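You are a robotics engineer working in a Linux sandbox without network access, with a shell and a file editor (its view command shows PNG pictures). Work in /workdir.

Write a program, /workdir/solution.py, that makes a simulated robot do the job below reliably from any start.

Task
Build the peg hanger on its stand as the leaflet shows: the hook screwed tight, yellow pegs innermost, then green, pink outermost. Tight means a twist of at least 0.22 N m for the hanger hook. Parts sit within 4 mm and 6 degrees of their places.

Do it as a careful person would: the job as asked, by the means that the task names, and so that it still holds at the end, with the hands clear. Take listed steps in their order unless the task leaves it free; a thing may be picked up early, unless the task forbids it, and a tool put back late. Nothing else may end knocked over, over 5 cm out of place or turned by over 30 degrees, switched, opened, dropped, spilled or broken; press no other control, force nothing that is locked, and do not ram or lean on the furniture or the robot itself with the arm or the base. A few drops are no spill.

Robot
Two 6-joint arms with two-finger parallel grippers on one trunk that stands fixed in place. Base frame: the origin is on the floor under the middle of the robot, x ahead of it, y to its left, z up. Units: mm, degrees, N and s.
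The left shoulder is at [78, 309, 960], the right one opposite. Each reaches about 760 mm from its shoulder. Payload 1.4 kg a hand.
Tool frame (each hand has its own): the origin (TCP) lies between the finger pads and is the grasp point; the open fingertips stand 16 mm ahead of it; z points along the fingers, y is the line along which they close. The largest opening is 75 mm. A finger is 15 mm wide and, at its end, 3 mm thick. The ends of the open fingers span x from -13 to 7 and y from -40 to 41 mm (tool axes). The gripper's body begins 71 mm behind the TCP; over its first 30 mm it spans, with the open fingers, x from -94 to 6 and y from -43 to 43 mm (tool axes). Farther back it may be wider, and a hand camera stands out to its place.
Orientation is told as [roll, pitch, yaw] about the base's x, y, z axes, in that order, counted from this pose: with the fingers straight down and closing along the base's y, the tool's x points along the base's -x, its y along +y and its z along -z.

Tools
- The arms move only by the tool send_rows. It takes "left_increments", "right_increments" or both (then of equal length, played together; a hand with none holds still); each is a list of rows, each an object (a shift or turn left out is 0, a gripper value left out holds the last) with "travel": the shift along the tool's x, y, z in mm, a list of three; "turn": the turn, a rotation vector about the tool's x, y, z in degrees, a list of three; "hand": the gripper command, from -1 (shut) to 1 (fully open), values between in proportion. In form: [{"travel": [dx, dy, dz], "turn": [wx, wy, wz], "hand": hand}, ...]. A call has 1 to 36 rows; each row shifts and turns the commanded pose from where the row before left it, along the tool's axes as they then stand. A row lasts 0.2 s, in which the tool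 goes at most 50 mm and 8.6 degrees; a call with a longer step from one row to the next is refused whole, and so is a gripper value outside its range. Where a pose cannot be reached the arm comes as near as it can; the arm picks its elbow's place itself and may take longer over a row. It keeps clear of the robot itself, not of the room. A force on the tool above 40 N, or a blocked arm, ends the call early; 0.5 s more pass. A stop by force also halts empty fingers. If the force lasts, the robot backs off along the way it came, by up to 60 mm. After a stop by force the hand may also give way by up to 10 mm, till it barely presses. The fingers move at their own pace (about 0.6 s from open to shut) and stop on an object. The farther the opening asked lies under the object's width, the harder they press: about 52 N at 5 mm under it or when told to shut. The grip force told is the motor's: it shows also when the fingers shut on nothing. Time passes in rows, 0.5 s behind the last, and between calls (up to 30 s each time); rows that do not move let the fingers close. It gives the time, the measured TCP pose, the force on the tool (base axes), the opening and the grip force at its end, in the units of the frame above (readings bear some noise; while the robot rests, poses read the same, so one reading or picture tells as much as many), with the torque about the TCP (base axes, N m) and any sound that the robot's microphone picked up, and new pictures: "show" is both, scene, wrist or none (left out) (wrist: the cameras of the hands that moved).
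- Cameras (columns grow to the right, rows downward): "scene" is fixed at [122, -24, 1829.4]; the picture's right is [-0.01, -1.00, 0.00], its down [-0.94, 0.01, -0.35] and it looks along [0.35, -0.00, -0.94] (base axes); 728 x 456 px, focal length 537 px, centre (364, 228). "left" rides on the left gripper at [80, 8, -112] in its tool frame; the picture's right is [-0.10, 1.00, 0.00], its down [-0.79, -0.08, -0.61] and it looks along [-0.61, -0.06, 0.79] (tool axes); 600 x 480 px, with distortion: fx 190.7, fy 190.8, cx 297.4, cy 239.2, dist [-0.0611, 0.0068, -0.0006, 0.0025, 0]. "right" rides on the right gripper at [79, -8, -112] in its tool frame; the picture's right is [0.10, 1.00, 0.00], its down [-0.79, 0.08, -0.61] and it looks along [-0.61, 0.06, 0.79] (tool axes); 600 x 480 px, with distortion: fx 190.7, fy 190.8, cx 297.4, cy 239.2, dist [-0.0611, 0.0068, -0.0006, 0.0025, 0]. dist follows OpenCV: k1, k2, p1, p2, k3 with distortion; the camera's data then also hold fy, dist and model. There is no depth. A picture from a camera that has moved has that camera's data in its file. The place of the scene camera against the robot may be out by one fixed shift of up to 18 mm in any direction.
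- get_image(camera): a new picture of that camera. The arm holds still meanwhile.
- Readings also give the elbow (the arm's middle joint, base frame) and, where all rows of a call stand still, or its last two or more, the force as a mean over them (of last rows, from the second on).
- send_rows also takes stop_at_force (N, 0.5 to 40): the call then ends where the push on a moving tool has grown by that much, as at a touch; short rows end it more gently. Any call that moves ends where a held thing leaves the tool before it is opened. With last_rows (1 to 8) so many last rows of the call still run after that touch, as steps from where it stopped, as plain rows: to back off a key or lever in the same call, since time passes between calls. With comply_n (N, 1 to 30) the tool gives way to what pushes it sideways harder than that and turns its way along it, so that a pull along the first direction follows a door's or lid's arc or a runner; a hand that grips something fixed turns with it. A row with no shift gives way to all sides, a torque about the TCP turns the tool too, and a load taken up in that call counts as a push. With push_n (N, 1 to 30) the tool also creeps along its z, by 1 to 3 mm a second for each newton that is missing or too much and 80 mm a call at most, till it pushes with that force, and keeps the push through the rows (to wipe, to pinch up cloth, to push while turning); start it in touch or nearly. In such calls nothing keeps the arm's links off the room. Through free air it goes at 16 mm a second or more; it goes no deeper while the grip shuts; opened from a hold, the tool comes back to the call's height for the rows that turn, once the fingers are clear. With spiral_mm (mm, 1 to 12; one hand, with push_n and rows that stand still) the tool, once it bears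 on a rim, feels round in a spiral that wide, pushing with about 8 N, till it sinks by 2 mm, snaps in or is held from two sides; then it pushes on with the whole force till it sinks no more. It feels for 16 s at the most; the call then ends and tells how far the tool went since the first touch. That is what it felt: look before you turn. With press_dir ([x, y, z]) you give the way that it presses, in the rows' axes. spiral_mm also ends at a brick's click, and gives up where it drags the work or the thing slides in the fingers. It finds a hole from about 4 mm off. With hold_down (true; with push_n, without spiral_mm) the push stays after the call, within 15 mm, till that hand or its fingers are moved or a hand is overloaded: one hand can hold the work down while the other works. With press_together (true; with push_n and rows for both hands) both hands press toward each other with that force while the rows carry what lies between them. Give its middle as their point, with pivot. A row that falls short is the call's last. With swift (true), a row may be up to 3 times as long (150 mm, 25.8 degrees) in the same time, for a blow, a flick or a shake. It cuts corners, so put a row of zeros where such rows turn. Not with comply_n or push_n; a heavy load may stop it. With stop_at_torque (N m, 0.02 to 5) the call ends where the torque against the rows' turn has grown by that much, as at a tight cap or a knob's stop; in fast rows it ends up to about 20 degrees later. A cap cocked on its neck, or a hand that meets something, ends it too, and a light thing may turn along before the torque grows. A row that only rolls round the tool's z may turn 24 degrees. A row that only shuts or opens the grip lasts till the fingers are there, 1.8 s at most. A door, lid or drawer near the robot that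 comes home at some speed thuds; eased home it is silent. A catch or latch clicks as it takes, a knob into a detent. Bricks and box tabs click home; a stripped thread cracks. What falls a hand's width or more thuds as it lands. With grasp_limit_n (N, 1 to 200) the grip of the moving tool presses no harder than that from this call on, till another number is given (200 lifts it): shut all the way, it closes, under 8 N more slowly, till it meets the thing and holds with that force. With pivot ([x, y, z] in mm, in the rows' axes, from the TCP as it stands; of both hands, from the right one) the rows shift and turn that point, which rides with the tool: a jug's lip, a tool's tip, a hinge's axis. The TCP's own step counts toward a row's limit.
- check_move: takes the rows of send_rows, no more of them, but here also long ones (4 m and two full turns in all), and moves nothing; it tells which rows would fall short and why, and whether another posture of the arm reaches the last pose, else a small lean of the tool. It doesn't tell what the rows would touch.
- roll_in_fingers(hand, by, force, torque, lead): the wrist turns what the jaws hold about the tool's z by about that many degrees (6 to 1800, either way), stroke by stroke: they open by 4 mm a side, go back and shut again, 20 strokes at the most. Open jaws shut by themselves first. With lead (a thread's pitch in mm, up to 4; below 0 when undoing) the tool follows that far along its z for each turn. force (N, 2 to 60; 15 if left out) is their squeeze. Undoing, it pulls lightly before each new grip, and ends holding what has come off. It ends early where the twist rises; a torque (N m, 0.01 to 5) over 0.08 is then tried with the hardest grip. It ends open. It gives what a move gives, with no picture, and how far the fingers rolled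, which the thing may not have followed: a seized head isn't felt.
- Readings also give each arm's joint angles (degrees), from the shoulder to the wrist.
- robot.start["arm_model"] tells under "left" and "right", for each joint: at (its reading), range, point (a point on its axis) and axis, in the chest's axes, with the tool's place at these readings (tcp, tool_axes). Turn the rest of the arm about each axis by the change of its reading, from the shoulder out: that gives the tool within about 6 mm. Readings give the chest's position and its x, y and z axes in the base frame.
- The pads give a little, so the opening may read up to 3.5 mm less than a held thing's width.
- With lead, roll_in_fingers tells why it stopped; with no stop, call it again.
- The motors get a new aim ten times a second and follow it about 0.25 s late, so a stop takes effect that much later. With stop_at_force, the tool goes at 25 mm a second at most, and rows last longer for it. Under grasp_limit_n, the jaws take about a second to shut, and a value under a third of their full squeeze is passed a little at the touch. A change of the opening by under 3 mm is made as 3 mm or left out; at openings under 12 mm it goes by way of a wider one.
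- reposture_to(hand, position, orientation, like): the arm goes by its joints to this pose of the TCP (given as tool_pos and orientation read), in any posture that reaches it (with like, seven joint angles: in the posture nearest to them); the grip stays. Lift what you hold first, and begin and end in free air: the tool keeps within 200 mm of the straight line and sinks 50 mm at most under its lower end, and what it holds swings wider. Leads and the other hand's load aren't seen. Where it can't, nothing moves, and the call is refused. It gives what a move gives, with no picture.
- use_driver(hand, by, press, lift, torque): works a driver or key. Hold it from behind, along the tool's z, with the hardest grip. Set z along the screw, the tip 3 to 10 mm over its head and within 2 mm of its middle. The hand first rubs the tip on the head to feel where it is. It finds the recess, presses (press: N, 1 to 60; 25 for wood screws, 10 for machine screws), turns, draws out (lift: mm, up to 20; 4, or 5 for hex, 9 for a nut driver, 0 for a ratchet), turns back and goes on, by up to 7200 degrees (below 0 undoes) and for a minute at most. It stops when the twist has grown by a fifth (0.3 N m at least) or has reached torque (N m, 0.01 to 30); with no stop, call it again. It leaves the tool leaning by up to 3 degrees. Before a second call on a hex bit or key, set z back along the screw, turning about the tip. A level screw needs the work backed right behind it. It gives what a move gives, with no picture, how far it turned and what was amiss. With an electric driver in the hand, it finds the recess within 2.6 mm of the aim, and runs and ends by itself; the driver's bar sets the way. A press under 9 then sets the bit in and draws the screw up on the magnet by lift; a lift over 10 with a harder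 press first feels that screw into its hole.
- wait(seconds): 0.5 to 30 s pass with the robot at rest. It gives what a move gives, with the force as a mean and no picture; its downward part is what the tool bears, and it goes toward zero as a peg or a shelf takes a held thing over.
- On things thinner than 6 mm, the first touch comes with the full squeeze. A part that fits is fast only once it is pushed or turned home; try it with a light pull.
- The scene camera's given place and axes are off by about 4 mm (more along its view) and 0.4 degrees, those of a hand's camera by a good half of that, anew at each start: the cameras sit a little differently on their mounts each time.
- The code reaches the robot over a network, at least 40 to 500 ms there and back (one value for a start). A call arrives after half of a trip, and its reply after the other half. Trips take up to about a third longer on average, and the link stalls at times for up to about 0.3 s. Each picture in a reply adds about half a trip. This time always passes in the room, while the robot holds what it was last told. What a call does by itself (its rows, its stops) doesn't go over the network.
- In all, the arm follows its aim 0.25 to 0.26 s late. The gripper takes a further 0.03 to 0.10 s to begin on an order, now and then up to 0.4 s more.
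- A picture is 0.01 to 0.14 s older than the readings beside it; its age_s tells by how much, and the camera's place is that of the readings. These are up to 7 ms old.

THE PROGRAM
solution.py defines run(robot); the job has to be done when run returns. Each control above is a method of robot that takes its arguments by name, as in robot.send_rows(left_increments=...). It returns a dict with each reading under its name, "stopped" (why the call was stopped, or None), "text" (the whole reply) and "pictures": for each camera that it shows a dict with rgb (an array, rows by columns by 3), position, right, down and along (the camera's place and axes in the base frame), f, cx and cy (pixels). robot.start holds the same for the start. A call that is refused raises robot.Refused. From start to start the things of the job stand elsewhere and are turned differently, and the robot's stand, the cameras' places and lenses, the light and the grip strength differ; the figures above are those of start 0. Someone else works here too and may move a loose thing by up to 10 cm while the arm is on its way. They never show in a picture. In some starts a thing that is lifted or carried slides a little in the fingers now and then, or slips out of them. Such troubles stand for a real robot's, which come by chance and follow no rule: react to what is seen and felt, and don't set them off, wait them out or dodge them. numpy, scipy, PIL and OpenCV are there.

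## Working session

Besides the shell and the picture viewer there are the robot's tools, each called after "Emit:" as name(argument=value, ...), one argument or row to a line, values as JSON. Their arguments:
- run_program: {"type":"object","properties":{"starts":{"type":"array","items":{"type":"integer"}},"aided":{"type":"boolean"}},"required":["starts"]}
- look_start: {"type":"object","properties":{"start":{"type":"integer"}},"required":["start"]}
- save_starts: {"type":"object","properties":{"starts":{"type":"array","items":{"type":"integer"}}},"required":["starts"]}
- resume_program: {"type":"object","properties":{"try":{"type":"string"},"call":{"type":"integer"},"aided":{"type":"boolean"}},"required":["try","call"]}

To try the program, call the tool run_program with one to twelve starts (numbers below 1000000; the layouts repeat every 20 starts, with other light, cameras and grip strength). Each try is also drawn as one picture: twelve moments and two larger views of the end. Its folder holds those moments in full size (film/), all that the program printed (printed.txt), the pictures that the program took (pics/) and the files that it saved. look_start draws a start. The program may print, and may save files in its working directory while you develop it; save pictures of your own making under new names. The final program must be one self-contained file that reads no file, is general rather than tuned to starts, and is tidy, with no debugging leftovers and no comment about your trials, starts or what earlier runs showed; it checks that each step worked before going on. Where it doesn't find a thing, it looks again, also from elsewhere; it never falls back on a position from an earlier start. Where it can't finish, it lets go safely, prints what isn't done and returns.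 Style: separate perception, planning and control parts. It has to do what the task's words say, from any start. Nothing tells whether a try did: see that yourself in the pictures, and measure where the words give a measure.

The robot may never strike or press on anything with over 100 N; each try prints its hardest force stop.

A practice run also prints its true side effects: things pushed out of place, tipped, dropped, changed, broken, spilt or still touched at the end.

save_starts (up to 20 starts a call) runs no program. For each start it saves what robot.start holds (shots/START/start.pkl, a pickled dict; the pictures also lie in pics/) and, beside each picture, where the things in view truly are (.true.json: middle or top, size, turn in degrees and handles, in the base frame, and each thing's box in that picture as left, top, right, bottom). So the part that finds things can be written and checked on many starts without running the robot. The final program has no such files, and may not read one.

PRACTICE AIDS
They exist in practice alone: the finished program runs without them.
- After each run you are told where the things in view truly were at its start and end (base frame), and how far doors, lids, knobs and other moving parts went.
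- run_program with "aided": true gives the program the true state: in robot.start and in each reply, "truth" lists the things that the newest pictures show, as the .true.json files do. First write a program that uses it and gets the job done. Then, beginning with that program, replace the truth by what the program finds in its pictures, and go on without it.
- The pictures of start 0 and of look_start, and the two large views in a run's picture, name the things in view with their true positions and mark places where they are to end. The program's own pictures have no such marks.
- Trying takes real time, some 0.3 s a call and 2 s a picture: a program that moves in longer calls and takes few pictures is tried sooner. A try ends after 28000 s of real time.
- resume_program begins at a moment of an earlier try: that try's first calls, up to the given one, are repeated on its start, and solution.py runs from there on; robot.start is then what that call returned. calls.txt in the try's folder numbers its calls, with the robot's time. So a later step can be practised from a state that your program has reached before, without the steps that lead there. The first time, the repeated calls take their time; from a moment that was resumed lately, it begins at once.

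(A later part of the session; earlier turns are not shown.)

```bash
cd /workdir && sed -n 330,620p src/g_job.py; cat dev/hooks.py
```

```text
                raise Setback("the stand is not where it seemed")
            if not index:
                self.world.square_up(view, self.stand)
            LOG("STAND", self.world.pose(self.stand)[:3, 3], yaw_of(self.world.pose(self.stand)))

    def inspect(self):
        """Looks at the hanger from all sides; a part that no picture shows in its place counts as lost."""
        world, parts = self.world, self.hanger()
        looks = [self.look_at_hanger(hand, *parts) for hand in self.visits(HANGER_LOOKOUTS, world.pose(self.stand)[:3, 3])]
        for part in parts:
            verdicts = [seen[part] for seen in looks]
            LOG("INSPECT", part, verdicts)
            if part.part is PEG or not self.screwed:
                if False in verdicts and True not in verdicts:
                    self.lose(part, "is no longer in its place")
                if world.stack(part) == [part]:
                    world.judge(part)
        self.inspected = True

    def find(self, things):
        """Looks for those things whose place is unknown, from above and then with each hand."""
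        if all(thing.place is not None for thing in things):
            return
        LOG("FIND", [str(thing) for thing in things if thing.place is None])
        for view in itertools.chain([self.overview()], self.tour(MORE_LOOKOUTS), self.tour(FIRST_LOOKOUTS)):
            self.search(view, fallen=True)
            if all(thing.place is not None for thing in things):
                return
        raise Setback(f"the {next(thing for thing in things if thing.place is None)} is nowhere to be seen")

    def look(self, hand, *things, passing=()):
        """Takes a hand's picture, seeks the stand and these things in it, and measures some others in passing."""
        self.latest, sought = hand.view(), (self.stand, *things)
        things = dict.fromkeys(thing for thing in (*sought, *passing) if thing and thing.place is not None)
        return {thing: self.world.measure(self.latest, thing, KNOCK if thing in sought else None) for thing in things}

    def look_at_hanger(self, hand, *things):
        """The same for the hanger, which sits loosely on the stand and may have rocked, as may its arms."""
        frame = [thing for thing in self.hanger() if thing.part in (HUB, ARM)]
        for thing in frame:
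            if thing is self.hub:
                self.world.jostle(thing, (0.1, 0.1, 0.1, 0.7, 0.7, 1))
            else:
                self.world.jostle(thing, (0.05, 0.05, 0.05, 0.1, 0.1, 0.4), TONGUE * X)
        if self.tight:
            self.world.align(self.hub, self.square, HUB_PLAY)
        seen = self.look(hand, *things, passing=frame[::-1])
        verdicts = [seen[thing] for thing in frame]
        self.absences = self.absences + 1 if self.screwed and False in verdicts and True not in verdicts else 0
        if self.absences:
            raise (Ruin if self.absences > 2 else Setback)("the hanger is not on its stand")
        return seen

    def look_at_seat(self, hand, seat, thing=None):
        """The same for a seat and the thing in it, or for a thing on the table."""
        if seat and seat not in self.holes:
            return self.look_at_hanger(hand, seat.base, thing)
        return self.look(hand, seat.base if seat else thing, passing=[thing] + self.nearby(thing) if thing else ())

    def lose(self, thing, why):
        """Forgets where a thing was, hunts the latest picture for it, and breaks off the step."""
        self.world.forget(thing)
        self.search(self.latest, fallen=True)
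        raise Setback(f"the {thing} {why}")

    def nearby(self, thing, count=2):
        place = self.world.pose(thing)[:3, 3]
        others = [other for other in self.world.known(thing, self.leaflet, self.rails) if not other.holder]
        return sorted(others, key=lambda other: norm(self.world.pose(other)[:3, 3] - place))[:count]

    def hanger(self):
        """The parts that are on the stand, the hub first."""
        return self.world.stack(self.stand)[1:]

    # ---- Moving

    def go(self, hand, tool, opening=None):
        for other in self.hands.values():
            if other is not hand:
                self.park(other)
        self.travel(hand, hand.limb.joints_for(tool), opening)

    def travel(self, hand, joints, opening=None):
        waypoints = self.planner.route(hand.limb, joints, opening)
        if waypoints is None:
            raise Setback("no clear way")
        hand.sweep(waypoints, opening)

    def park(self, hand):
        if np.abs(hand.target - PARKED).max() > 3:
            self.travel(hand, PARKED)

    @staticmethod
    def standoff(tool, thing):
        """Where an empty hand waits before it takes the thing at this pose, and after it lets go."""
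        return shifted(tool, way_in(tool) * (1 if thing.part in (PEG, ARM) else 1.4))

    def retire(self, hand, thing):
        hand.refuge = hand.limb.joints_for(self.standoff(hand.tool(), thing))
        hand.withdraw()

    def pick(self, carry):
        world, hand, thing, grasp = self.world, self.hands[carry.limb.side], carry.thing, carry.grasp
        planned, seat = world.pose(thing) @ grasp.tool, thing.seat
        away = way_out(seat.depth if seat else 0, planned)
        self.go(hand, self.standoff(planned, thing), grasp.opening)
        hand.refuge = hand.target
        for attempt in range(5):
            seen = self.look_at_seat(hand, seat, thing)[thing]
            if not attempt and (seen is False or not (seen or seat)):
                self.lose(thing, "is not where it was")
            goal = world.pose(thing) @ grasp.tool
            if seat and thing.part is PEG:
                goal = pose(planned[:3, :3], goal[:3, 3])
            moved, miss = between(planned, goal), between(hand.tool(), goal)
            LOG("pick", miss, moved)
            if seen is False or norm(moved[:3]) > (14 if attempt else 8) or norm(moved[3:]) > 8:
                raise Setback(f"the {thing} has moved")
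            if not attempt:
                hand.settle(shifted(goal, 5 * Z), 4, 4, tries=1)
            elif norm(miss[:2]) > 1.5 + 0.3 * attempt or abs(miss[2]) > 1 + 0.3 * attempt:
                hand.settle(goal, 1.8, 1.5)
            else:
                break
        if not hand.grasp(grasp.width):
            self.lose(thing, "was missed by the fingers")
        self.fumbles = 0
        place, jacobian = world.locate(thing)
        tool = hand.tool()
        centred = shifted(place, tool[:3, 1] * (tool[:3, 1] @ (tool[:3, 3] - (place @ grasp.tool)[:3, 3])))
        world.put(thing, centred, spread(1.2, 2), (place, jacobian), hand.limb)
        hand.refuge = hand.limb.joints_for(shifted(tool, place[:3, 3] - centred[:3, 3] + away))
        if seat and thing.part is PEG:
            self.draw(hand, thing, place)
        hand.withdraw()
        self.check_grip(hand, thing)

    def draw(self, hand, peg, home):
        """Eases a peg's handles up into its hole; off the middle, they catch under the rim."""
        def lacking(rise):
            return apply(home, (rise - PEG_HANDLES) * Z) - apply(self.world.pose(peg), -PEG_HANDLES * Z)

        for attempt in range(6):
            hand.glide(shifted(hand.tool(), lacking(12)), 3, calming=4)
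            hand.correct()
            LOG("draw", attempt, lacking(12))
            hand.glide(shifted(hand.tool(), lacking(28)), 0.7, calming=3, wobble=1.2 + 0.6 * attempt)
            LOG("draw", attempt, lacking(28), hand.reply[hand.side + "_ft_force"])
            if lacking(23)[2] < 0:
                return
        raise Setback(f"the {peg} does not come out")

    def check_grip(self, hand, thing, seat=None, shift=SLIP):
        self.look_at_seat(hand, seat)
        seen = self.world.measure(self.latest, thing, shift)
        if hand.limb.opening < 3 or seen is False and shift is SLIP:
            raise Setback(f"the {thing} is not in the fingers as it should be")

    def place(self, carry):
        world, hand, thing, seat = self.world, self.hands[carry.limb.side], carry.thing, carry.goal.seat
        if seat:
            local = min(seat.poses, key=lambda local: norm(between(world.pose(seat.base) @ local, carry.goal.pose)))
            self.insert(hand, thing, seat, local)
            if seat.base in self.arms:
                self.straighten(hand, thing, seat)
        else:
            self.set_down(hand, thing, carry.goal.pose)
        place, jacobian = world.locate(thing)
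        world.put(thing, place, spread(1.2, 2), (place, jacobian))
        thing.seat, self.inspected = seat, False
        if seat is self.stud:
            self.screwed, self.dragged = 0.0, []
            self.stroke(hand, carry.grasp)
        hand.relax()
        hand.fingers(carry.grasp.opening)
        if thing in self.hanger():
            world.jostle(self.hub, (0.3, 0.3, 0.2, 1.5, 1.5, 1))
        self.retire(hand, thing)
        if self.look_at_seat(hand, seat, thing)[thing] is False:
            self.lose(thing, "did not stay where it was put")
        LOG("PLACED", thing, between(carry.goal.pose, world.pose(thing)))
        if seat:
            world.judge(thing)

    def straighten(self, hand, peg, ring):
        """With a peg in its ring for a handle, turns the hanger to the middle of its play on the stand."""
        world = self.world
        world.jostle(self.hub, (0, 0, 0, 0, 0, 2))
        LOG("tie", world.misfit(peg, ring)[0])
        world.tie(peg, ring, 3)
        askew = np.mean([yaw_of(inverse(self.square @ arm.seat.poses[0]) @ world.pose(arm)) for arm in self.arms if arm.seat])
        LOG("askew", askew)
        if abs(askew) > 0.6:
            spot, centre = world.pose(peg), world.pose(self.hub)[:3, 3]
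            before, shift = hand.tool(), between(spot, swung(spot, centre, -np.clip(askew, -3, 3)))[:3]
            hand.glide(shifted(hand.limb.chain(hand.target)[0], shift), 2, calming=6)
            world.swing(self.hub, -askew * np.clip(between(before, hand.tool())[:3] @ shift / (shift @ shift), 0, 1))

    def set_down(self, hand, thing, goal):
        tool = goal @ inverse(self.world.grip(thing))
        self.go(hand, shifted(tool, 0.7 * way_out(0, tool)))
        hand.refuge = hand.target
        self.check_grip(hand, thing)
        hand.glide(shifted(goal, -2 * Z) @ inverse(self.world.grip(thing)), 4, 1)

    def lay_aside(self, hand, thing):
        """Lets a held thing down on a free part of the table, where it has to be found anew."""
        tool = self.planner.resting_place(hand.limb, thing)
        self.go(hand, shifted(tool, way_in(tool)))
        hand.refuge = hand.target
        hand.glide(tool)
        self.world.forget(thing)
        hand.fingers(FULL_OPENING)
        hand.withdraw()

    def insert(self, hand, thing, seat, local):
        """Lines a held thing up over its seat by sight, and works it in with a light touch."""
        world, peg = self.world, thing.part is PEG

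        def home():
            return world.pose(seat.base) @ local

        def tool_for(place, rise, probe=np.zeros(6)):
            return place @ nudge(at(*seat.tip + rise * Z), probe) @ at(*-seat.tip) @ inverse(world.grip(thing))

        def tip_miss():
            return apply(inverse(home()) @ world.pose(thing), seat.tip) - seat.tip

        def astray():
            """Whether the thing has slid off the seat's mouth."""
            at_mouth = seat.tip + max(0, seat.depth - tip_miss()[2]) * Z
            return norm((apply(inverse(home()) @ world.pose(thing), at_mouth) - seat.tip)[:2]) > (BESIDE_RING if peg else seat.doubt + 0.8)

        def hover(slack):
            for attempt in range(4):
                hand.settle(tool_for(home(), seat.depth + 8), slack, 3.5, apply(home(), seat.tip + (seat.depth + 8) * Z), 2)
                self.check_grip(hand, thing, seat)
                LOG("hover", tip_miss(), between(home(), world.pose(thing))[3:])
                if norm(tip_miss()[:2]) < slack + 0.3 * attempt:
                    break
            return home()

        def sink(aim, rise, stride, probes):
            """Goes down until the tip is no higher than this; where it is held up, goes on with the next probe.

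            A ring gives way to a peg, so a peg keeps to its first aim.
            """
            for stall, probe in enumerate(probes):
                before = np.inf
                while tip_miss()[2] < before - 2:
                    before = tip_miss()[2]
                    tool = tool_for(aim if peg else home(), max(rise, before - stride), probe)
                    hand.glide(tool, stride / 6, (not peg) + stall / 2, 5)
                    self.check_grip(hand, thing, seat, PIVOT)
                    LOG("sink", stall, tip_miss(), between(home(), world.pose(thing))[3:], between(aim, home()))
                    if astray():
                        return False
                    if tip_miss()[2] < rise + (4 if peg else 2.5):
                        return True
            return False

        bearings = rot(np.outer(137 * np.arange(10), Z)) @ X
        spiral = [np.r_[0.6 * np.sqrt(n) * bearing, 0, 0, (0, 0, 2, -2)[n % 4] * (1 + n // 4)] for n, bearing in enumerate(bearings)]
        rocking = (np.r_[tip_miss()[:2], 0, 2.2 * bearing] for bearing in bearings)
        self.go(hand, tool_for(home(), seat.depth + 18))
        hand.refuge = hand.target
        self.check_grip(hand, thing, seat)
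        for first in range(0, len(spiral), 2):
            aim = hover({PEG: 2.2, HOOK: 1}.get(thing.part, 1.5))
            if sink(aim, max(seat.depth - (9 if peg else 6), 0), 20 if peg else 16, spiral[first:first + 2]):
                if sink(aim, 0, 14 + seat.depth / 3.5, spiral[:6 if peg else 1]) or not peg and sink(aim, 0, 5, rocking):
                    return
                break
        raise Setback(f"the {thing} does not go in")


def run(robot):
    Job(robot).build()


def DUMP(*arguments):
    pass
"""development logging"""
import lib,time,pickle,traceback
from lib import *
T0=time.time();F=open('log.txt','w');J=None;N=[0];buf=[];CALLS=[0,0.]
def log(*a):
    if a and a[0]=="SETBACK" and not isinstance(a[1],Setback):a=a+(traceback.format_exc(),)
    if buf:print('   see',' | '.join(buf),file=F);buf.clear()
    if a:print(f'[{CALLS[1]:.0f}]',*[f'{x:.2f}' if isinstance(x,(float,np.floating)) else x for x in a],file=F,flush=True)
def trace(view,thing,fit,place,expected):
    if fit:d=between(place,fit.pose);s=d+fit.pull;buf.append(f'{thing.part.name} {fit.quality:.2f}/{fit.seen:.1f}/{fit.evidence:.0f} {norm(d[:3]):.1f} X{s@np.linalg.solve(expected+fit.covariance,s):.0f}')
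    else:buf.append(thing.part.name+' -')
def show(view,things):
    W=J.world
    if not hasattr(view,'n'):
        log();N[0]+=1;view.n=N[0];view.shown=set();view.png=cv2.imencode('.png',view.image.astype(np.uint8))[1];buf.insert(0,f'#{N[0]}')
    view.shown|=set(things);view.pose=W.camera(view)[0]
    pickle.dump(dict(camera=view.camera,jpg=view.png,pose=view.pose,told=view.told,focal=view.focal,middle=view.middle,dist=view.distortion,things=[(t.part.name,t.colour,W.pose(t),bool(t.holder),t in view.shown) for t in W.known()],tools={k:(l.tool()[0],l.opening) for k,l in W.limbs.items()}),open(f'v{view.n:03d}.pkl','wb'))
_measure,_search=World.measure,Job.search
def measure(self,view,thing,*a):
    if not hasattr(view,'n'):show(view,[])
    r=_measure(self,view,thing,*a);show(view,[thing]);return r
def search(self,view,*a,**k):
    if not hasattr(view,'n'):show(view,[])
    before=set(self.world.known());_search(self,view,*a,**k);show(view,self.world.known())
    for t in set(self.world.known())-before:
        if self.surveyed:P=self.world.pose(t);log('FOUND',t,P[:3,3],P[2,:3],yawof(P),'seat' if t.seat else '')
World.measure,Job.search=measure,search
KNOWN=("time","left_","right_","chest","left joints allow","right joints allow")
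def note(hand,reply):
    CALLS[1]=reply['time']
    extra=[l for l in reply['text'].splitlines() if not l.startswith(KNOWN)]
    if extra and not all(l.startswith(('Done','Moved','done')) for l in extra):
        if extra!=note.last:log('TEXT',hand.side,extra,*([reply[hand.side+k] for k in('_ft_force','_torque','_tool_pos')]+[hand.tool()[:3,3]] if reply['stopped'] else []))
        note.last=extra
note.last=None
def seats():return [J.tenon,J.stud]+J.holes+J.sockets+sum(J.rings.values(),[])
def dump(name):
    W=J.world;S=seats();name=f'd{J.robot.calls:04d}_{name}'
    pickle.dump(dict(flags={k:getattr(J,k) for k in('surveyed','inspected','tight','screwed','square','dragged')},mean=W.belief.mean,cov=W.belief.covariance,things=[(t.place,t.holder and t.holder.side,t.seat and S.index(t.seat),t.home) for t in W.things],hands={k:(h.aim,h.target,h.misses,h.limb.joints,h.limb.opening,h.refuge) for k,h in J.hands.items()}),open(name+'.pkl','wb'));log('DUMP',name,'call',J.robot.calls,'real',round(time.time()-T0),'cpu',round(time.process_time()))
lib.LOG=log;lib.TRACE=trace;lib.NOTE=note;lib.DUMP=dump
class Counted:
    def __init__(s,robot,start):s.robot,s.start,s.calls,s.Refused=robot,start,0,robot.Refused
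    def __getattr__(s,k):
        s.calls+=1;return getattr(s.robot,k)
def job(robot):
    global J
    pickle.dump(dict(robot.start),open('start.pkl','wb'))
    J=Job(Counted(robot,robot.start));return J
def restore(robot,path,start):
    global J
    J=Job(Counted(robot,pickle.load(open(start,'rb'))));W=J.world;d=pickle.load(open(path,'rb'));S=seats()
    W.belief.mean,W.belief.covariance=d['mean'],d['cov']
    for t,(p,h,s,*o) in zip(W.things,d['things']):t.place,t.holder,t.seat,t.home=p,h and W.limbs[h],None if s is None else S[s],(o or [True])[0]
    J.__dict__.update(d.get('flags',{}))
    for k,h in J.hands.items():h.aim,h.target,h.misses,h.limb.joints,h.limb.opening,h.refuge=d['hands'][k];h.reply=robot.start
    return J
```

```bash
cd /workdir && cat dev/n2.py; echo ------; cat dev/lib.py; echo -----; cat dev/ed.py; echo ----; cat dev/st.py; ls runs | tail -15; ls runs/032_start104 | head -30
```

```text
import sys,glob;sys.path.insert(0,'/workdir/dev')
from lib import *
V=[];seen=set()
for D in sorted(glob.glob('/workdir/runs/0[23][0-9]_start*'))[::-1]:
    k=D.split('start')[1]
    if k in seen or D<'/workdir/runs/026' or not glob.glob(D+'/d0000_find*'):continue
    seen.add(k);S=pickle.load(open(D+'/start.pkl','rb'))
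    for n in (4,7):
        v,d=loadview(f'{D}/v{n:03d}.pkl');side=d['camera'];v.pose=inverse(told_pose(S,side))@View(side,S['pictures'][side]).told
        v.run=k;v.op=d['tools'][side][1];v.colours=None;v.smooth=None;V.append(v)
print(len(V))
def pts(t):
    inner=[(t[0],t[5],16),(t[1],t[5],4),(t[2],t[5],-18)];outer=[(6,t[3],16),(5.5,t[4],0)]
    P,T=map(np.vstack,zip(*[(np.array(a)+np.outer(np.linspace(.15,.85,8),np.subtract(b,a)),np.tile(unit(np.subtract(b,a)),(8,1))) for a,b in((inner[0],inner[1]),(inner[1],inner[2]),outer)]))
    P=P+37.5*Y
    return np.vstack([P,P*(1,-1,1)]),np.vstack([T,T*(1,-1,1)])
t=np.array([-7,-17,-35,1.5,6,0.]);tw=np.zeros((len(V),6));K=np.diag(1/spread(1.4,.2)**2)
E=[]
for v in V:
    e=Edges.__new__(Edges);e.image=v.image;E.append(e)
for it,reach in enumerate((7,6,4,3,2,2,1.5,1.5)):
    H=np.diag(1/np.array([5,5,5,3,3,1.])**2);g=np.zeros(6);keep=[];res=[]
    for v,e,w in zip(V,E,tw):
        f=lambda t,w:v.project(apply(inverse(nudge(v.pose,w)),pts(t)[0])@v.pose[:3,:3].T+v.pose[:3,3])
        P,T=pts(t);p=f(t,w);n=unit(v.project(P+T)-v.project(P))[:,::-1]*(-1,1)
        off,found=e.seek(p,n,reach);W=found/(1+(off/(.35*reach))**2)/.5**2;res.append(np.where(found,off,np.nan))
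        A=np.stack([((f(t+.01*a,w)-p)*n).sum(1)/.01 for a in np.eye(6)],1);B=np.stack([((f(t,w+.01*a)-p)*n).sum(1)/.01 for a in np.eye(6)],1)
        C=np.linalg.inv(B.T@(B*W[:,None])+K);AB=A.T@(B*W[:,None]);b=B.T@(W*off)-K@w
        H+=A.T@(A*W[:,None])-AB@C@AB.T;g+=A.T@(W*off)-AB@C@b;keep.append((C,AB,b))
    dt=np.linalg.solve(H,g)*(it>1);t+=dt
    for w,(C,AB,b) in zip(tw,keep):w+=C@(b-AB.T@dt)
    print(t,'mean',tw.mean(0),'sd',tw.std(0),np.nanmedian(np.abs(res)))
print(np.nanmedian(res,0).reshape(-1,8))
for s in('left','right'):print(s,tw[[v.camera==s for v in V]].mean(0))
for v,w in zip(V,tw):
    if int(v.run)>=103:print(v.run,v.camera,w)
------
"""loads the source pieces into one namespace"""
import glob,sys,pickle,time
for _f in sorted(glob.glob('/workdir/src/[a-z]_*.py')):
    exec(compile(open(_f).read(),_f,'exec'),globals())
np.set_printoptions(suppress=True,linewidth=200,precision=2)
def overlay(view,items,sc=2,crop=None,screens=()):
    im=cv2.resize(view.image.astype(np.uint8),None,fx=sc,fy=sc,interpolation=cv2.INTER_CUBIC)
    for it in items:
        part,M=it[:2];col=it[2] if len(it)>2 else (255,0,0)
        pts=Matcher(view,part,'blue',[s for s in screens if not(s[0] is part.body and np.allclose(s[1],M,atol=12))]).features(M).points
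        for p in view.project(apply(M,pts)):cv2.circle(im,tuple(np.round(((p+.5)*sc-.5)*16).astype(int)),11,col,-1,cv2.LINE_AA,4)
    if view.camera!='scene':im=im[::-1,::-1]
    if crop:im=im[crop[1]*sc:crop[3]*sc,crop[0]*sc:crop[2]*sc]
    return np.ascontiguousarray(im)
def tile(ims,cols,out):
    from PIL import Image
    h=max(i.shape[0] for i in ims);w=max(i.shape[1] for i in ims);W=np.zeros((h*((len(ims)+cols-1)//cols),w*cols,3),np.uint8)
    for i,m in enumerate(ims):W[i//cols*h:i//cols*h+m.shape[0],i%cols*w:i%cols*w+m.shape[1]]=m
    Image.fromarray(W).save(out)
def yawof(M):return np.degrees(np.arctan2(M[1,0],M[0,0]))
PARTS={p.name:p for p in(STAND,HUB,ARM,HOOK,PEG,RACK,RAILS,LEAFLET)}
def loadview(f):
    d=pickle.load(open(f,'rb'));P=d['pose']
    if 'jpg' in d:d['rgb']=cv2.imdecode(d['jpg'],1)
    v=View(d['camera'],dict(rgb=d['rgb'],f=d['focal'][0],fy=d['focal'][1],cx=d['middle'][0]+.5,cy=d['middle'][1]+.5,dist=d['dist'],right=P[:3,0],down=P[:3,1],along=P[:3,2],position=P[:3,3]))
    return v,d
def screens_of(d,skip):
    s=[(PARTS[n].body,M,-.15) for i,(n,c,M,h,u) in enumerate(d['things']) if i!=skip]
    for k,(t,o) in d['tools'].items():s+=[(b,m,1.5 if k==d['camera'] else 6) for b,m in hand_at(t,o)[:3 if k==d['camera'] else 4]]
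    return s
def matcher_of(v,d,i):
    name,col=d['things'][i][:2]
    return Matcher(v,PARTS[name],col,screens_of(d,i),[(PARTS[n].body,M,2) for k,(n,c,M,h,u) in enumerate(d['things']) if k!=i and c==col])
-----
def sub(f,a,b):
    f='/workdir/src/'+[x for x in __import__('os').listdir('/workdir/src') if x.startswith(f)][0]
    s=open(f).read();assert s.count(a)==1,(f,a,s.count(a));open(f,'w').write(s.replace(a,b))
def between_(f,a,b,new):
    f='/workdir/src/'+[x for x in __import__('os').listdir('/workdir/src') if x.startswith(f)][0]
    s=open(f).read();assert s.count(a)==1,(f,a,s.count(a));i=s.index(a);j=s.index(b,i+1) if b else len(s);open(f,'w').write(s[:i]+new+s[j:])
----
"""usage: st.py run [dump glob]  -> J restored"""
import sys,os,glob;sys.path.insert(0,'/workdir/dev')
os.chdir('/tmp')
import hooks
from hooks import *
class R:
    Refused=Exception
def load(run,pat='d*'):
    D=f'/workdir/runs/{run}';f=sorted(glob.glob(f'{D}/{pat}.pkl'))[-1];print(f)
    R.start=pickle.load(open(D+'/start.pkl','rb'))
    return restore(R,f,D+'/start.pkl')
030_start95
030_start96
031_start84
032_start104
032_start105
032_start106
032_start107
032_start108
032_start109
032_start110
032_start111
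032_start112
032_start113
032_start114
032_start116
calls.txt
d0000_find_the_parts_1.pkl
d0023_put_the_hub_on_the_stand_1.pkl
d0045_put_the_arms_into_the_hub_1.pkl
d0061_put_the_arms_into_the_hub_2.pkl
d0090_put_the_arms_into_the_hub_3.pkl
d0113_put_the_arms_into_the_hub_4.pkl
d0130_put_the_arms_into_the_hub_5.pkl
d0201_put_the_arms_into_the_hub_6.pkl
d0244_put_the_arms_into_the_hub_7.pkl
d0288_put_the_arms_into_the_hub_8.pkl
d0349_put_the_arms_into_the_hub_9.pkl
d0395_put_the_arms_into_the_hub_10.pkl
d0439_put_the_arms_into_the_hub_11.pkl
d0478_put_the_arms_into_the_hub_12.pkl
d0499_put_the_arms_into_the_hub_13.pkl
d0529_check_the_arms_1.pkl
d0539_put_the_hook_on_the_hub_1.pkl
d0564_screw_the_hook_tight_1.pkl
d0757_hang_the_yellow_pegs_1.pkl
d0787_hang_the_yellow_pegs_2.pkl
d0825_hang_the_yellow_pegs_3.pkl
d0862_hang_the_yellow_pegs_4.pkl
d0901_hang_the_green_pegs_1.pkl
d0933_hang_the_green_pegs_2.pkl
d0974_hang_the_green_pegs_3.pkl
d1011_hang_the_green_pegs_4.pkl
d1055_hang_the_pink_pegs_1.pkl
d1083_hang_the_pink_pegs_2.pkl
d1122_hang_the_pink_pegs_3.pkl
```

```bash
cd /workdir && cat src/e_planning.py
```

```text
# ======================================================================================
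# Planning
# ======================================================================================

FULL_OPENING = 75.0
JOINT_MARGIN = 3.5


@dataclass(eq=False)
class Grasp:
    """The tool's pose in a part's frame, the part's width there, and how good a hold that is.

    The plain grasps are a thinner set for searches over many places.
    """
    tool: np.ndarray
    width: float
    worth: float
    plain: bool = False

    @property
    def opening(self):
        return min(FULL_OPENING, self.width + (20 if self.width > 30 else 13))


def pinches(point, width, worth, bites, yaws, plain=True, tilts=range(-180, 180, 5)):
    """Grasps that close on a point across the part's z; a bite is how far the tips reach past it."""
    return [Grasp(at(*point, yaw + half) @ pose(rot((180 - tilt) * Y)) @ at(1 + 0.15 * (bite - 4), 0, bite - 16),
                  width, worth + 0.06 * bite, plain and tilt % 10 in (0, 4) and bite == bites[0])
            for yaw, half, tilt, bite in itertools.product(yaws, (0, 180), tilts, bites)]


def dipped(grasp, depth):
    """The grasp moved along the part's z until the fingertips reach so far below its origin."""
    tips = apply(grasp.tool, np.array([(x, 0, z) for x, z, _ in FINGER_TIP[:2]]))
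    return Grasp(shifted(grasp.tool, (-depth - tips[:, 2].min()) * Z), grasp.width, grasp.worth, grasp.plain)


def eye_grasps(tilts):
    """Grasps across the hook's eye and on its faces."""
    return pinches((0, 0, HOOK_EYE), 44, 1, (12,), [90], tilts=tilts) + pinches((0, 0, HOOK_EYE - 2), 7.5, 1, (16,), [0], tilts=tilts)


def part_grasps():
    hub = [grasp for yaw in (0, 90) for x in (-14, 0, 14)
           for grasp in pinches(rot(yaw * Z) @ (x, 0, 18), 52, 1 - abs(x) / 30, (10,), [yaw], x == 0)]
    hub += pinches((0, 0, STUD_TOP - 9), 9.4, -1, (8,), range(0, 180, 30))
    hub += pinches((0, 0, STUD_TOP - 4), 9.4, -1.5, (4, 7), range(0, 180, 10), tilts=range(54, 72, 2))
    arm = [grasp for x in (-64, -57, -50, -43) for grasp in pinches((x, 0, -4), 19.7, 1, (7, 4, 11), [0], x == -57)]
    arm += pinches((RINGS[0], 0, -4), 29.8, 0.2, (7, 9), [0])
    arm += pinches((RINGS[0], 0, -4), 29.8, -0.1, (7, 9), (-20, -10, 10, 20), tilts=range(-40, 41, 5))
    hook = eye_grasps(range(-60, 61, 5)) + pinches((0, 0, HOOK_EYE), 44, 0, (3,), [90], tilts=range(-110, 111, 5))
    hook += [grasp for x in both(18) for grasp in pinches((x, 0, HOOK_EYE + 4), 7.5, -1, (6,), [0], tilts=(60, 64))]
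    hook += [grasp for skew in (-30, -15, 15, 30) for grasp in
             pinches((0, 0, HOOK_EYE + 2), 45.3 - abs(skew) / 12, -1 - abs(skew) / 20, (4 + abs(skew) / 3,), [90 + skew], tilts=(60, 64))]
    peg = [dipped(grasp, depth) for yaw in range(0, 180, 15) for depth in (8, 7)
           for grasp in pinches((0, 0, 0), 22.2, depth / 4 - 1, (5,), [yaw], yaw % 30 == 0 and depth == 8, range(-110, 111, 5))]
    return {HUB: hub, ARM: arm, HOOK: hook, PEG: peg}


def round_spans(z, width):
    return [(z * Z, rot(yaw * Z) @ X, width) for yaw in range(0, 180, 15)]


GRASPS, TURNING_GRASPS = part_grasps(), eye_grasps([50])
# Where the fingers can close on a part however it lies: a point, the direction across and the width there.
SPANS = {HUB: [(14 * Z, across, 52) for across in (X, Y)],
         ARM: [((x, 0, -4.6), Y, 19.7 if x < RINGS[0] else 29.8) for x in (-52, *RINGS)]
         + [((x, 0, -4.6), Z, ARM_THICK) for x in (-45, 0, 40)],
         HOOK: round_spans(2.4, 52) + [(HOOK_EYE * Z, X, 44), (HOOK_EYE * Z, Y, 7.5)],
         PEG: round_spans(-1, 22.2) + round_spans(-6, 22.2) + [(-74 * Z, X, 8), (-74 * Z, Y, 11)]}


def scoops(part, place):
    """Grasps from above for a part that lies anyhow, with the fingertips just clear of what it lies on."""
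    floor = max(TABLE, apply(place, part.body.corners)[:, 2].min())
    for (point, across, width), side, tilt in itertools.product(SPANS[part], (-1, 1), range(-48, 49, 12)):
        y = side * place[:3, :3] @ across
        if abs(y[2]) < (0.45 if across is Z else 0.3):
            z = rot(tilt * y) @ unit(y[2] * y - Z)
            tool = pose(np.c_[np.cross(y, z), y, z], apply(place, np.array(point))) @ at(1, 0, -9)
            lift = max(0, floor + 2.5 - TABLE - headroom(tool, width + 20))
            if lift < 7:
                yield Grasp(inverse(place) @ shifted(tool, lift * Z), width, -lift / 10 - 2 * abs(y[2]))


class Obstacles:
    """The table and everything on it, as a cloud of points."""

    def __init__(self, world, bodies=()):
        things = [thing for thing in world.known() if not thing.holder]
        clouds = [apply(world.pose(thing), thing.part.body.cloud) for thing in things]
        clouds += [apply(place, body.corners) for body, place in bodies]
        self.owners = np.repeat([id(thing) for thing in things] + [0] * len(bodies), [len(cloud) for cloud in clouds])
        self.cloud = np.vstack(clouds)
        self.tree = cKDTree(self.cloud)
        self.slabs = [(thing.part.body, inverse(world.pose(thing))) for thing in things if thing.part in (RACK, LEAFLET)]

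    def clearance(self, bodies, horizon=25.0, but=None):
        corners = np.vstack([apply(place, body.corners) for body, place in bodies])
        least = min(horizon, corners[:, 2].min() - TABLE, *(body.distance(apply(back, corners)).min() for body, back in self.slabs))
        for body, place in bodies:
            near = np.array(self.tree.query_ball_point(apply(place, body.centre), body.radius + max(least, 0)), int)
            near = near[self.owners[near] != id(but)]
            if len(near):
                least = min(least, body.distance(apply(inverse(place), self.cloud[near])).min())
        return least

    def elbow_room(self, tool, opening, depth, but, least):
        """A score for the space round the gripper there and on its ways in and out."""
        shifts = [0 * Z, 0.6 * way_in(tool)] + [share * way_out(depth, tool) for share in (0.5, 1)]
        bodies = [hand_at(shifted(tool, shift), opening) for shift in shifts]
        fingers = self.clearance([body for hand in bodies for body in hand[:2]], 5, but)
        if fingers < least:
            return -np.inf
        rest = self.clearance([body for hand in bodies for body in hand[2:]], 15, but)
        return -np.inf if rest < 5 else (fingers - 5) / 3 + (rest - 15) / 15


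def hand_at(tool, opening):
    return [(body, tool @ place) for body, place in gripper(opening)]


@functools.cache
def fits(part, grasp):
    """Whether the fingers can shut on the part there, even if a little off, without meeting it elsewhere first."""
    cloud = apply(inverse(grasp.tool), part.body.cloud)
    cloud = np.vstack([cloud + (x, 0, -1.5) for x in both(2.5)])
    gaps = [body.distance(apply(inverse(place), cloud)).min() for body, place in gripper(grasp.width + 2)]
    return min(gaps[:2]) > 0 and min(gaps[2:]) > 3


def way_in(tools):
    """The shift to where an empty hand waits before a grasp and after it: upward and toward the wrist."""
    return 40 * unit(Z - tools[..., :3, 2])


def way_out(depths, tools):
    """The shift that lifts a part straight out of a seat so deep, or off the table."""
    depths = np.asarray(depths, float)[..., None]
    return np.where(depths > 0, (depths + 18) * Z, 1.2 * way_in(tools))


def ease(limb, tools, depths):
    """A score for working at these tool poses: lower where work has failed before, minus infinity where the arm cannot."""
    scores, tilt = np.full(tools.shape[:-2], -np.inf, np.float32), np.arccos(np.clip(-tools[..., 2, 2], -1, 1)) / RAD
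    down = tilt < 85
    low, high = tools[down], tools[down]
    high[:, :3, 3] += way_out(np.broadcast_to(depths, down.shape)[down], low)
    joints = np.array([limb.rough_joints(low), limb.rough_joints(high)])
    room = limb.linkage.room(joints).min(0) - JOINT_MARGIN
    stretch = np.maximum(Linkage.STRAIGHT_ELBOW + 12 - joints[..., 2].min(0), 0)
    comfort = np.minimum(room, 20) / 25 - np.maximum(tilt[down] - 35, 0) / 40 - stretch / 5
    comfort -= 0.3 * sum(np.abs(joints[0] - snag).max(-1) < 8 for snag in limb.snags)
    scores[down] = np.where(room > 0, comfort, -np.inf)
    return scores


def headroom(tools, opening=0.0):
    """How far the gripper stays above the table at these poses."""
    corners = [(x, y, z) for x, z, thick in FINGER_TIP[:2] for y in both(opening / 2 + thick)] + [(102, y, -102) for y in both(25)]
    return (tools[..., 2, :3] @ np.transpose(corners)).min(-1) + tools[..., 2, 3] - TABLE


def free_turn(limb, tool, centre):
    """How many degrees the arm can swing the tool clockwise round an upright axis."""
    room = limb.linkage.room(limb.rough_joints(np.array([swung(tool, centre, -angle) for angle in range(130)])))
    return int(np.cumprod(room > 2).sum())


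def lookout(limb, point, heading, tilt):
    """A tool pose at this point and heading, tilted about as asked, that the arm can take."""
    tilts = sorted(range(0, 75, 5), key=lambda other: abs(other - tilt))
    tools = at(*point, heading) @ np.array([pose(rot((180 - other) * Y)) for other in tilts])
    return tools[np.minimum(limb.linkage.room(limb.rough_joints(tools)), 2 * JOINT_MARGIN).argmax()]


@dataclass
class Station:
    """A pose that a part has or may get: on the table, or in a seat."""
    seat: Seat
    pose: np.ndarray
    thing: Thing = None

    @property
    def depth(self):
        return self.seat.depth if self.seat else 0


@dataclass
class Carry:
    """One pick and place: which hand takes which thing how, and where it brings it."""
    thing: Thing
    limb: Limb
    grasp: Grasp
    goal: Station
    score: float


class Planner:
    LEG_COST, FAIR = 4.5, -3.3

    def __init__(self, world):
        self.world = world

    def stations(self, seat):
        return [Station(seat, self.world.pose(seat.base) @ local) for local in seat.poses]

    @staticmethod
    def table_stations(part, obstacles, rests, step, turn, most=None):
        """Ways to lay the part on free places of the table."""
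        grid = np.stack(np.meshgrid(*map(np.arange, *TABLE_AREA, (40, step)), [TABLE]), -1).reshape(-1, 3)
        stations = []
        for base in (base for rest in rests for base in part.stances(rest, turn)):
            points = apply(base, part.body.core[:25]) + grid[:, None]
            gaps = obstacles.tree.query(points, distance_upper_bound=50)[0].min(1)
            inside = ((points[..., :2] > TABLE_AREA[0] + 20) & (points[..., :2] < TABLE_AREA[1] - 150)).all((1, 2))
            stations += [Station(None, shifted(base, spot)) for spot in grid[(gaps > 40) & inside]]
        return [stations[index] for index in RANDOM.permutation(len(stations))[:most]]

    def resting_place(self, limb, thing):
        """A tool pose that lets a held thing down on the table, far from all else and about as it will lie."""
        obstacles, grip, options = Obstacles(self.world), self.world.grip(thing), []
        corners = np.vstack([apply(place, body.corners) for body, place in gripper(limb.opening) + [(thing.part.body, grip)]])
        for x, y, tilt in itertools.product(range(400, 640, 40), range(-480, 481, 40), range(-30, 51, 10)):
            tool = at(x, y, 0, np.arctan2(y - limb.linkage.base[1], x - limb.linkage.base[0]) / RAD) @ pose(rot((180 - tilt) * Y))
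            tool[2, 3] = TABLE + 3 - apply(tool, corners)[:, 2].min()
            gap = obstacles.tree.query(apply(tool, corners[::9]), distance_upper_bound=90)[0].min()
            flat = max(rest[2, :3] @ (tool @ grip)[2, :3] for rest in thing.part.rests)
            options.append((ease(limb, tool[None], 0)[0] + min(gap, 90) / 20 + 4 * flat, tool))
        return max(options, key=lambda option: option[0])[1]

    def plan(self, things, seat, stopovers=(), grip=None):
        """The first carry on the best way to bring one of the things to the seat, or None.

        It tries a single carry, then ways by the stopovers or the table, then ways that turn the thing over.
        """
        part, obstacles, goals = things[0].part, Obstacles(self.world), self.stations(seat)
        plain = [grasp for grasp in GRASPS[part] if grasp.plain]
        best = self.search(obstacles, things, goals, [], [] if grip else GRASPS[part], grip)
        if best is None or best.score < self.FAIR:
            stops = [station for other in stopovers for station in self.stations(other)]
            stops = stops or self.table_stations(part, obstacles, part.rests[:1], 40, 15)
            other = self.search(obstacles, things, goals, stops, plain, grip)
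            best = max(filter(None, (best, other)), key=lambda carry: carry.score, default=None)
        if best is None:
            stops = [station for other in stopovers for station in self.stations(other)]
            stops += self.table_stations(part, obstacles, part.rests, 80, 30, 1500)
            lying = part.rests + [self.world.pose(thing) for thing in things if not (thing.seat or thing.holder)]
            best = self.search(obstacles, things, goals, stops, plain + [grasp for place in lying for grasp in scoops(part, place)], grip)
        return best

    def search(self, obstacles, things, goals, stops, grasps, grip):
        """Finds the best chain of carries; the room for the gripper is checked only along chains that look best."""
        starts = [Station(thing.seat, self.world.pose(thing), thing) for thing in things]
        stations, grasps, part = starts + goals + stops, grasps + [grip] * bool(grip), things[0].part
        tools = np.array([station.pose for station in stations])[:, None] @ np.array([grasp.tool for grasp in grasps])
        depths = np.array([station.depth for station in stations])[:, None]
        holds = list(itertools.product(self.world.limbs.values(), grasps))
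        scores = np.hstack([ease(limb, tools, depths) for limb in self.world.limbs.values()])
        gaps = np.array([-3 if grasp is grip else 1.2 for grasp in grasps])
        scores[np.tile(headroom(tools) < gaps, 2)] = -np.inf
        for index, goal in enumerate(goals, len(starts)):
            if goal.seat.screw:
                screwed = swung(tools[index], goal.pose[:3, 3], -goal.seat.screw)
                scores[index] += np.hstack([ease(limb, screwed, goal.depth) for limb in self.world.limbs.values()])
                scores[index, [grasp.worth < 0 for _, grasp in holds]] = -np.inf
        if grip:
            held = np.array([grasp is grip and limb is things[0].holder for limb, grasp in holds])
            scores[0], scores[:, [grasp is grip for _, grasp in holds] & ~held] = np.where(held, 0, -np.inf), -np.inf
        usable = np.flatnonzero(np.isfinite(scores).sum(0) > 1)
        scores, holds = scores[:, usable], [holds[index] for index in usable]
        worths = np.array([grasp.worth - self.LEG_COST for _, grasp in holds], np.float32)
        best, checked = None, {(0, hold) for hold in range(len(holds)) if grip}
        for trial in range(900 if holds else 0):
            hope, chain = best_chain(scores, worths, len(starts), len(goals), 4 if stops else 1)
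            if hope <= (best.score + 0.003 * trial if best else -np.inf):
                break
            for index, hold in set(chain) - checked:
                station, grasp = stations[index], holds[hold][1]
                tool = station.pose @ grasp.tool
                if grasp is not grip and not fits(part, grasp):
                    scores[:, hold] = -np.inf
                    break
                room = obstacles.elbow_room(tool, grasp.opening, station.depth, station.thing,
                                            -3 if grasp is grip and not station.seat else 1.2)
                scores[index, hold] += room
                if index >= len(starts) + len(goals) and room < -0.5:
                    scores[index] -= 0.1
                checked.add((index, hold))
            score = sum(scores[index, hold] + worths[hold] / 2 for index, hold in chain)
            if score > (best.score if best else -np.inf):
                best = Carry(stations[chain[0][0]].thing, *holds[chain[0][1]], stations[chain[1][0]], score)
        return best

    def route(self, limb, target, opening=None):
        """Joint waypoints from where the arm is to the target that keep clear of everything."""
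        held = self.world.held_by(limb)
        other = next(other for other in self.world.limbs.values() if other is not limb)
        obstacles, start = Obstacles(self.world, other.bodies()), limb.joints

        def clearance(joints):
            bodies = limb.bodies(joints, opening)
            if held:
                bodies.append((held.part.body, limb.chain(joints)[0] @ self.world.grip(held)))
            return obstacles.clearance(bodies)

        ends = [(limb.chain(joints)[0][:3, 3], clearance(joints)) for joints in (start, target)]

        def shortfall(waypoints, enough):
            worst = 0
            for joints in RANDOM.permutation(spaced(limb.linkage, [start] + waypoints, 10, 5)):
                position = limb.linkage.forward(joints + limb.bend(joints))[:3, 3]
                wanted = min([22] + [gap - 3 + 0.25 * norm(position - end) for end, gap in ends])
                worst = max(worst, wanted - clearance(joints))
                if worst >= enough:
                    break
            return worst

        best, least = None, np.inf
        for waypoints in self.detours(limb, start, target):
            short = shortfall(waypoints, least)
            if short < least:
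                best, least = waypoints, short
            if least <= 0:
                break
        return best if least < 12 else None

    @staticmethod
    def detours(limb, start, target):
        """Ways from start to target: straight, then ever higher and nearer to the arm's base, then with sidesteps."""
        linkage = limb.linkage

        def over(joints, rise, back, aside=0):
            tool = shifted(linkage.forward(joints), aside)
            inward = unit((linkage.base - tool[:3, 3]) * (1, 1, 0))
            for more in (0, 30, 60, 100):
                tip = rot(0.2 * more * np.cross(Z, inward))
                via = linkage.backward(pose(tip @ tool[:3, :3], tool[:3, 3] + rise * Z + (back + more / 3) * inward))
                if linkage.room(via) > 2:
                    break
            return linkage.within(via, 2)

        yield [target]
        for rise, back in ((30, 0), (70, 0), (30, 80), (110, 0), (70, 80), (160, 40), (20, 160), (110, 160)):
            first, last = over(start, rise, back), over(target, rise, back)
            yield from ([first, target], [last, target], [first, last, target])
            if back:
                yield [over(start, rise, 0), first, last, over(target, rise, 0), target]
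        for _ in range(80):
            (leave, arrive), rise, back = RANDOM.normal(size=(2, 3)) * (35, 35, 0), RANDOM.uniform(30, 160), RANDOM.uniform(0, 100)
            yield [over(start, 0, 0, leave), over(start, rise, back, leave), over(target, rise, back, arrive),
                   over(target, 15, 0, arrive), target]


def spaced(linkage, waypoints, step, turn):
    """Joint angles along the waypoints, so close that the tool moves about a step or a turn between them."""
    path = []
    for start, end in zip(waypoints, waypoints[1:]):
        twists = np.array([linkage.jacobian(start + share * (end - start)) @ (end - start) for share in (0, 0.5, 1)])
        count = int(max(norm(twists[:, :3]).max() / step, norm(twists[:, 3:]).max() / turn)) + 1
        path += list(np.linspace(start, end, count + 1)[1:])
    return path


def best_chain(scores, worths, starts, goals, legs):
    """The best score, and its pairs of station and hold, on the way from a start to a goal in so many legs at most.

    The rows of scores are the starts, then the goals, then stops on the way; its columns are the holds.
    """
    value, arrivals, departures = np.full(len(scores), -np.inf, np.float32), [], []
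    for _ in range(legs):
        value[:starts], value[starts:starts + goals] = -np.inf, 0
        arriving = scores + value[:, None]
        leaving = scores + (arriving.max(0) + worths)
        value = leaving.max(1)
        arrivals.insert(0, arriving)
        departures.insert(0, leaving)
    station, chain = value[:starts].argmax(), []
    for arriving, leaving in zip(arrivals, departures):
        hold = leaving[station].argmax()
        chain.append((station, hold))
        station = arriving[:, hold].argmax()
        chain.append((station, hold))
        if station < starts + goals:
            break
    return value[:starts].max(), chain
```

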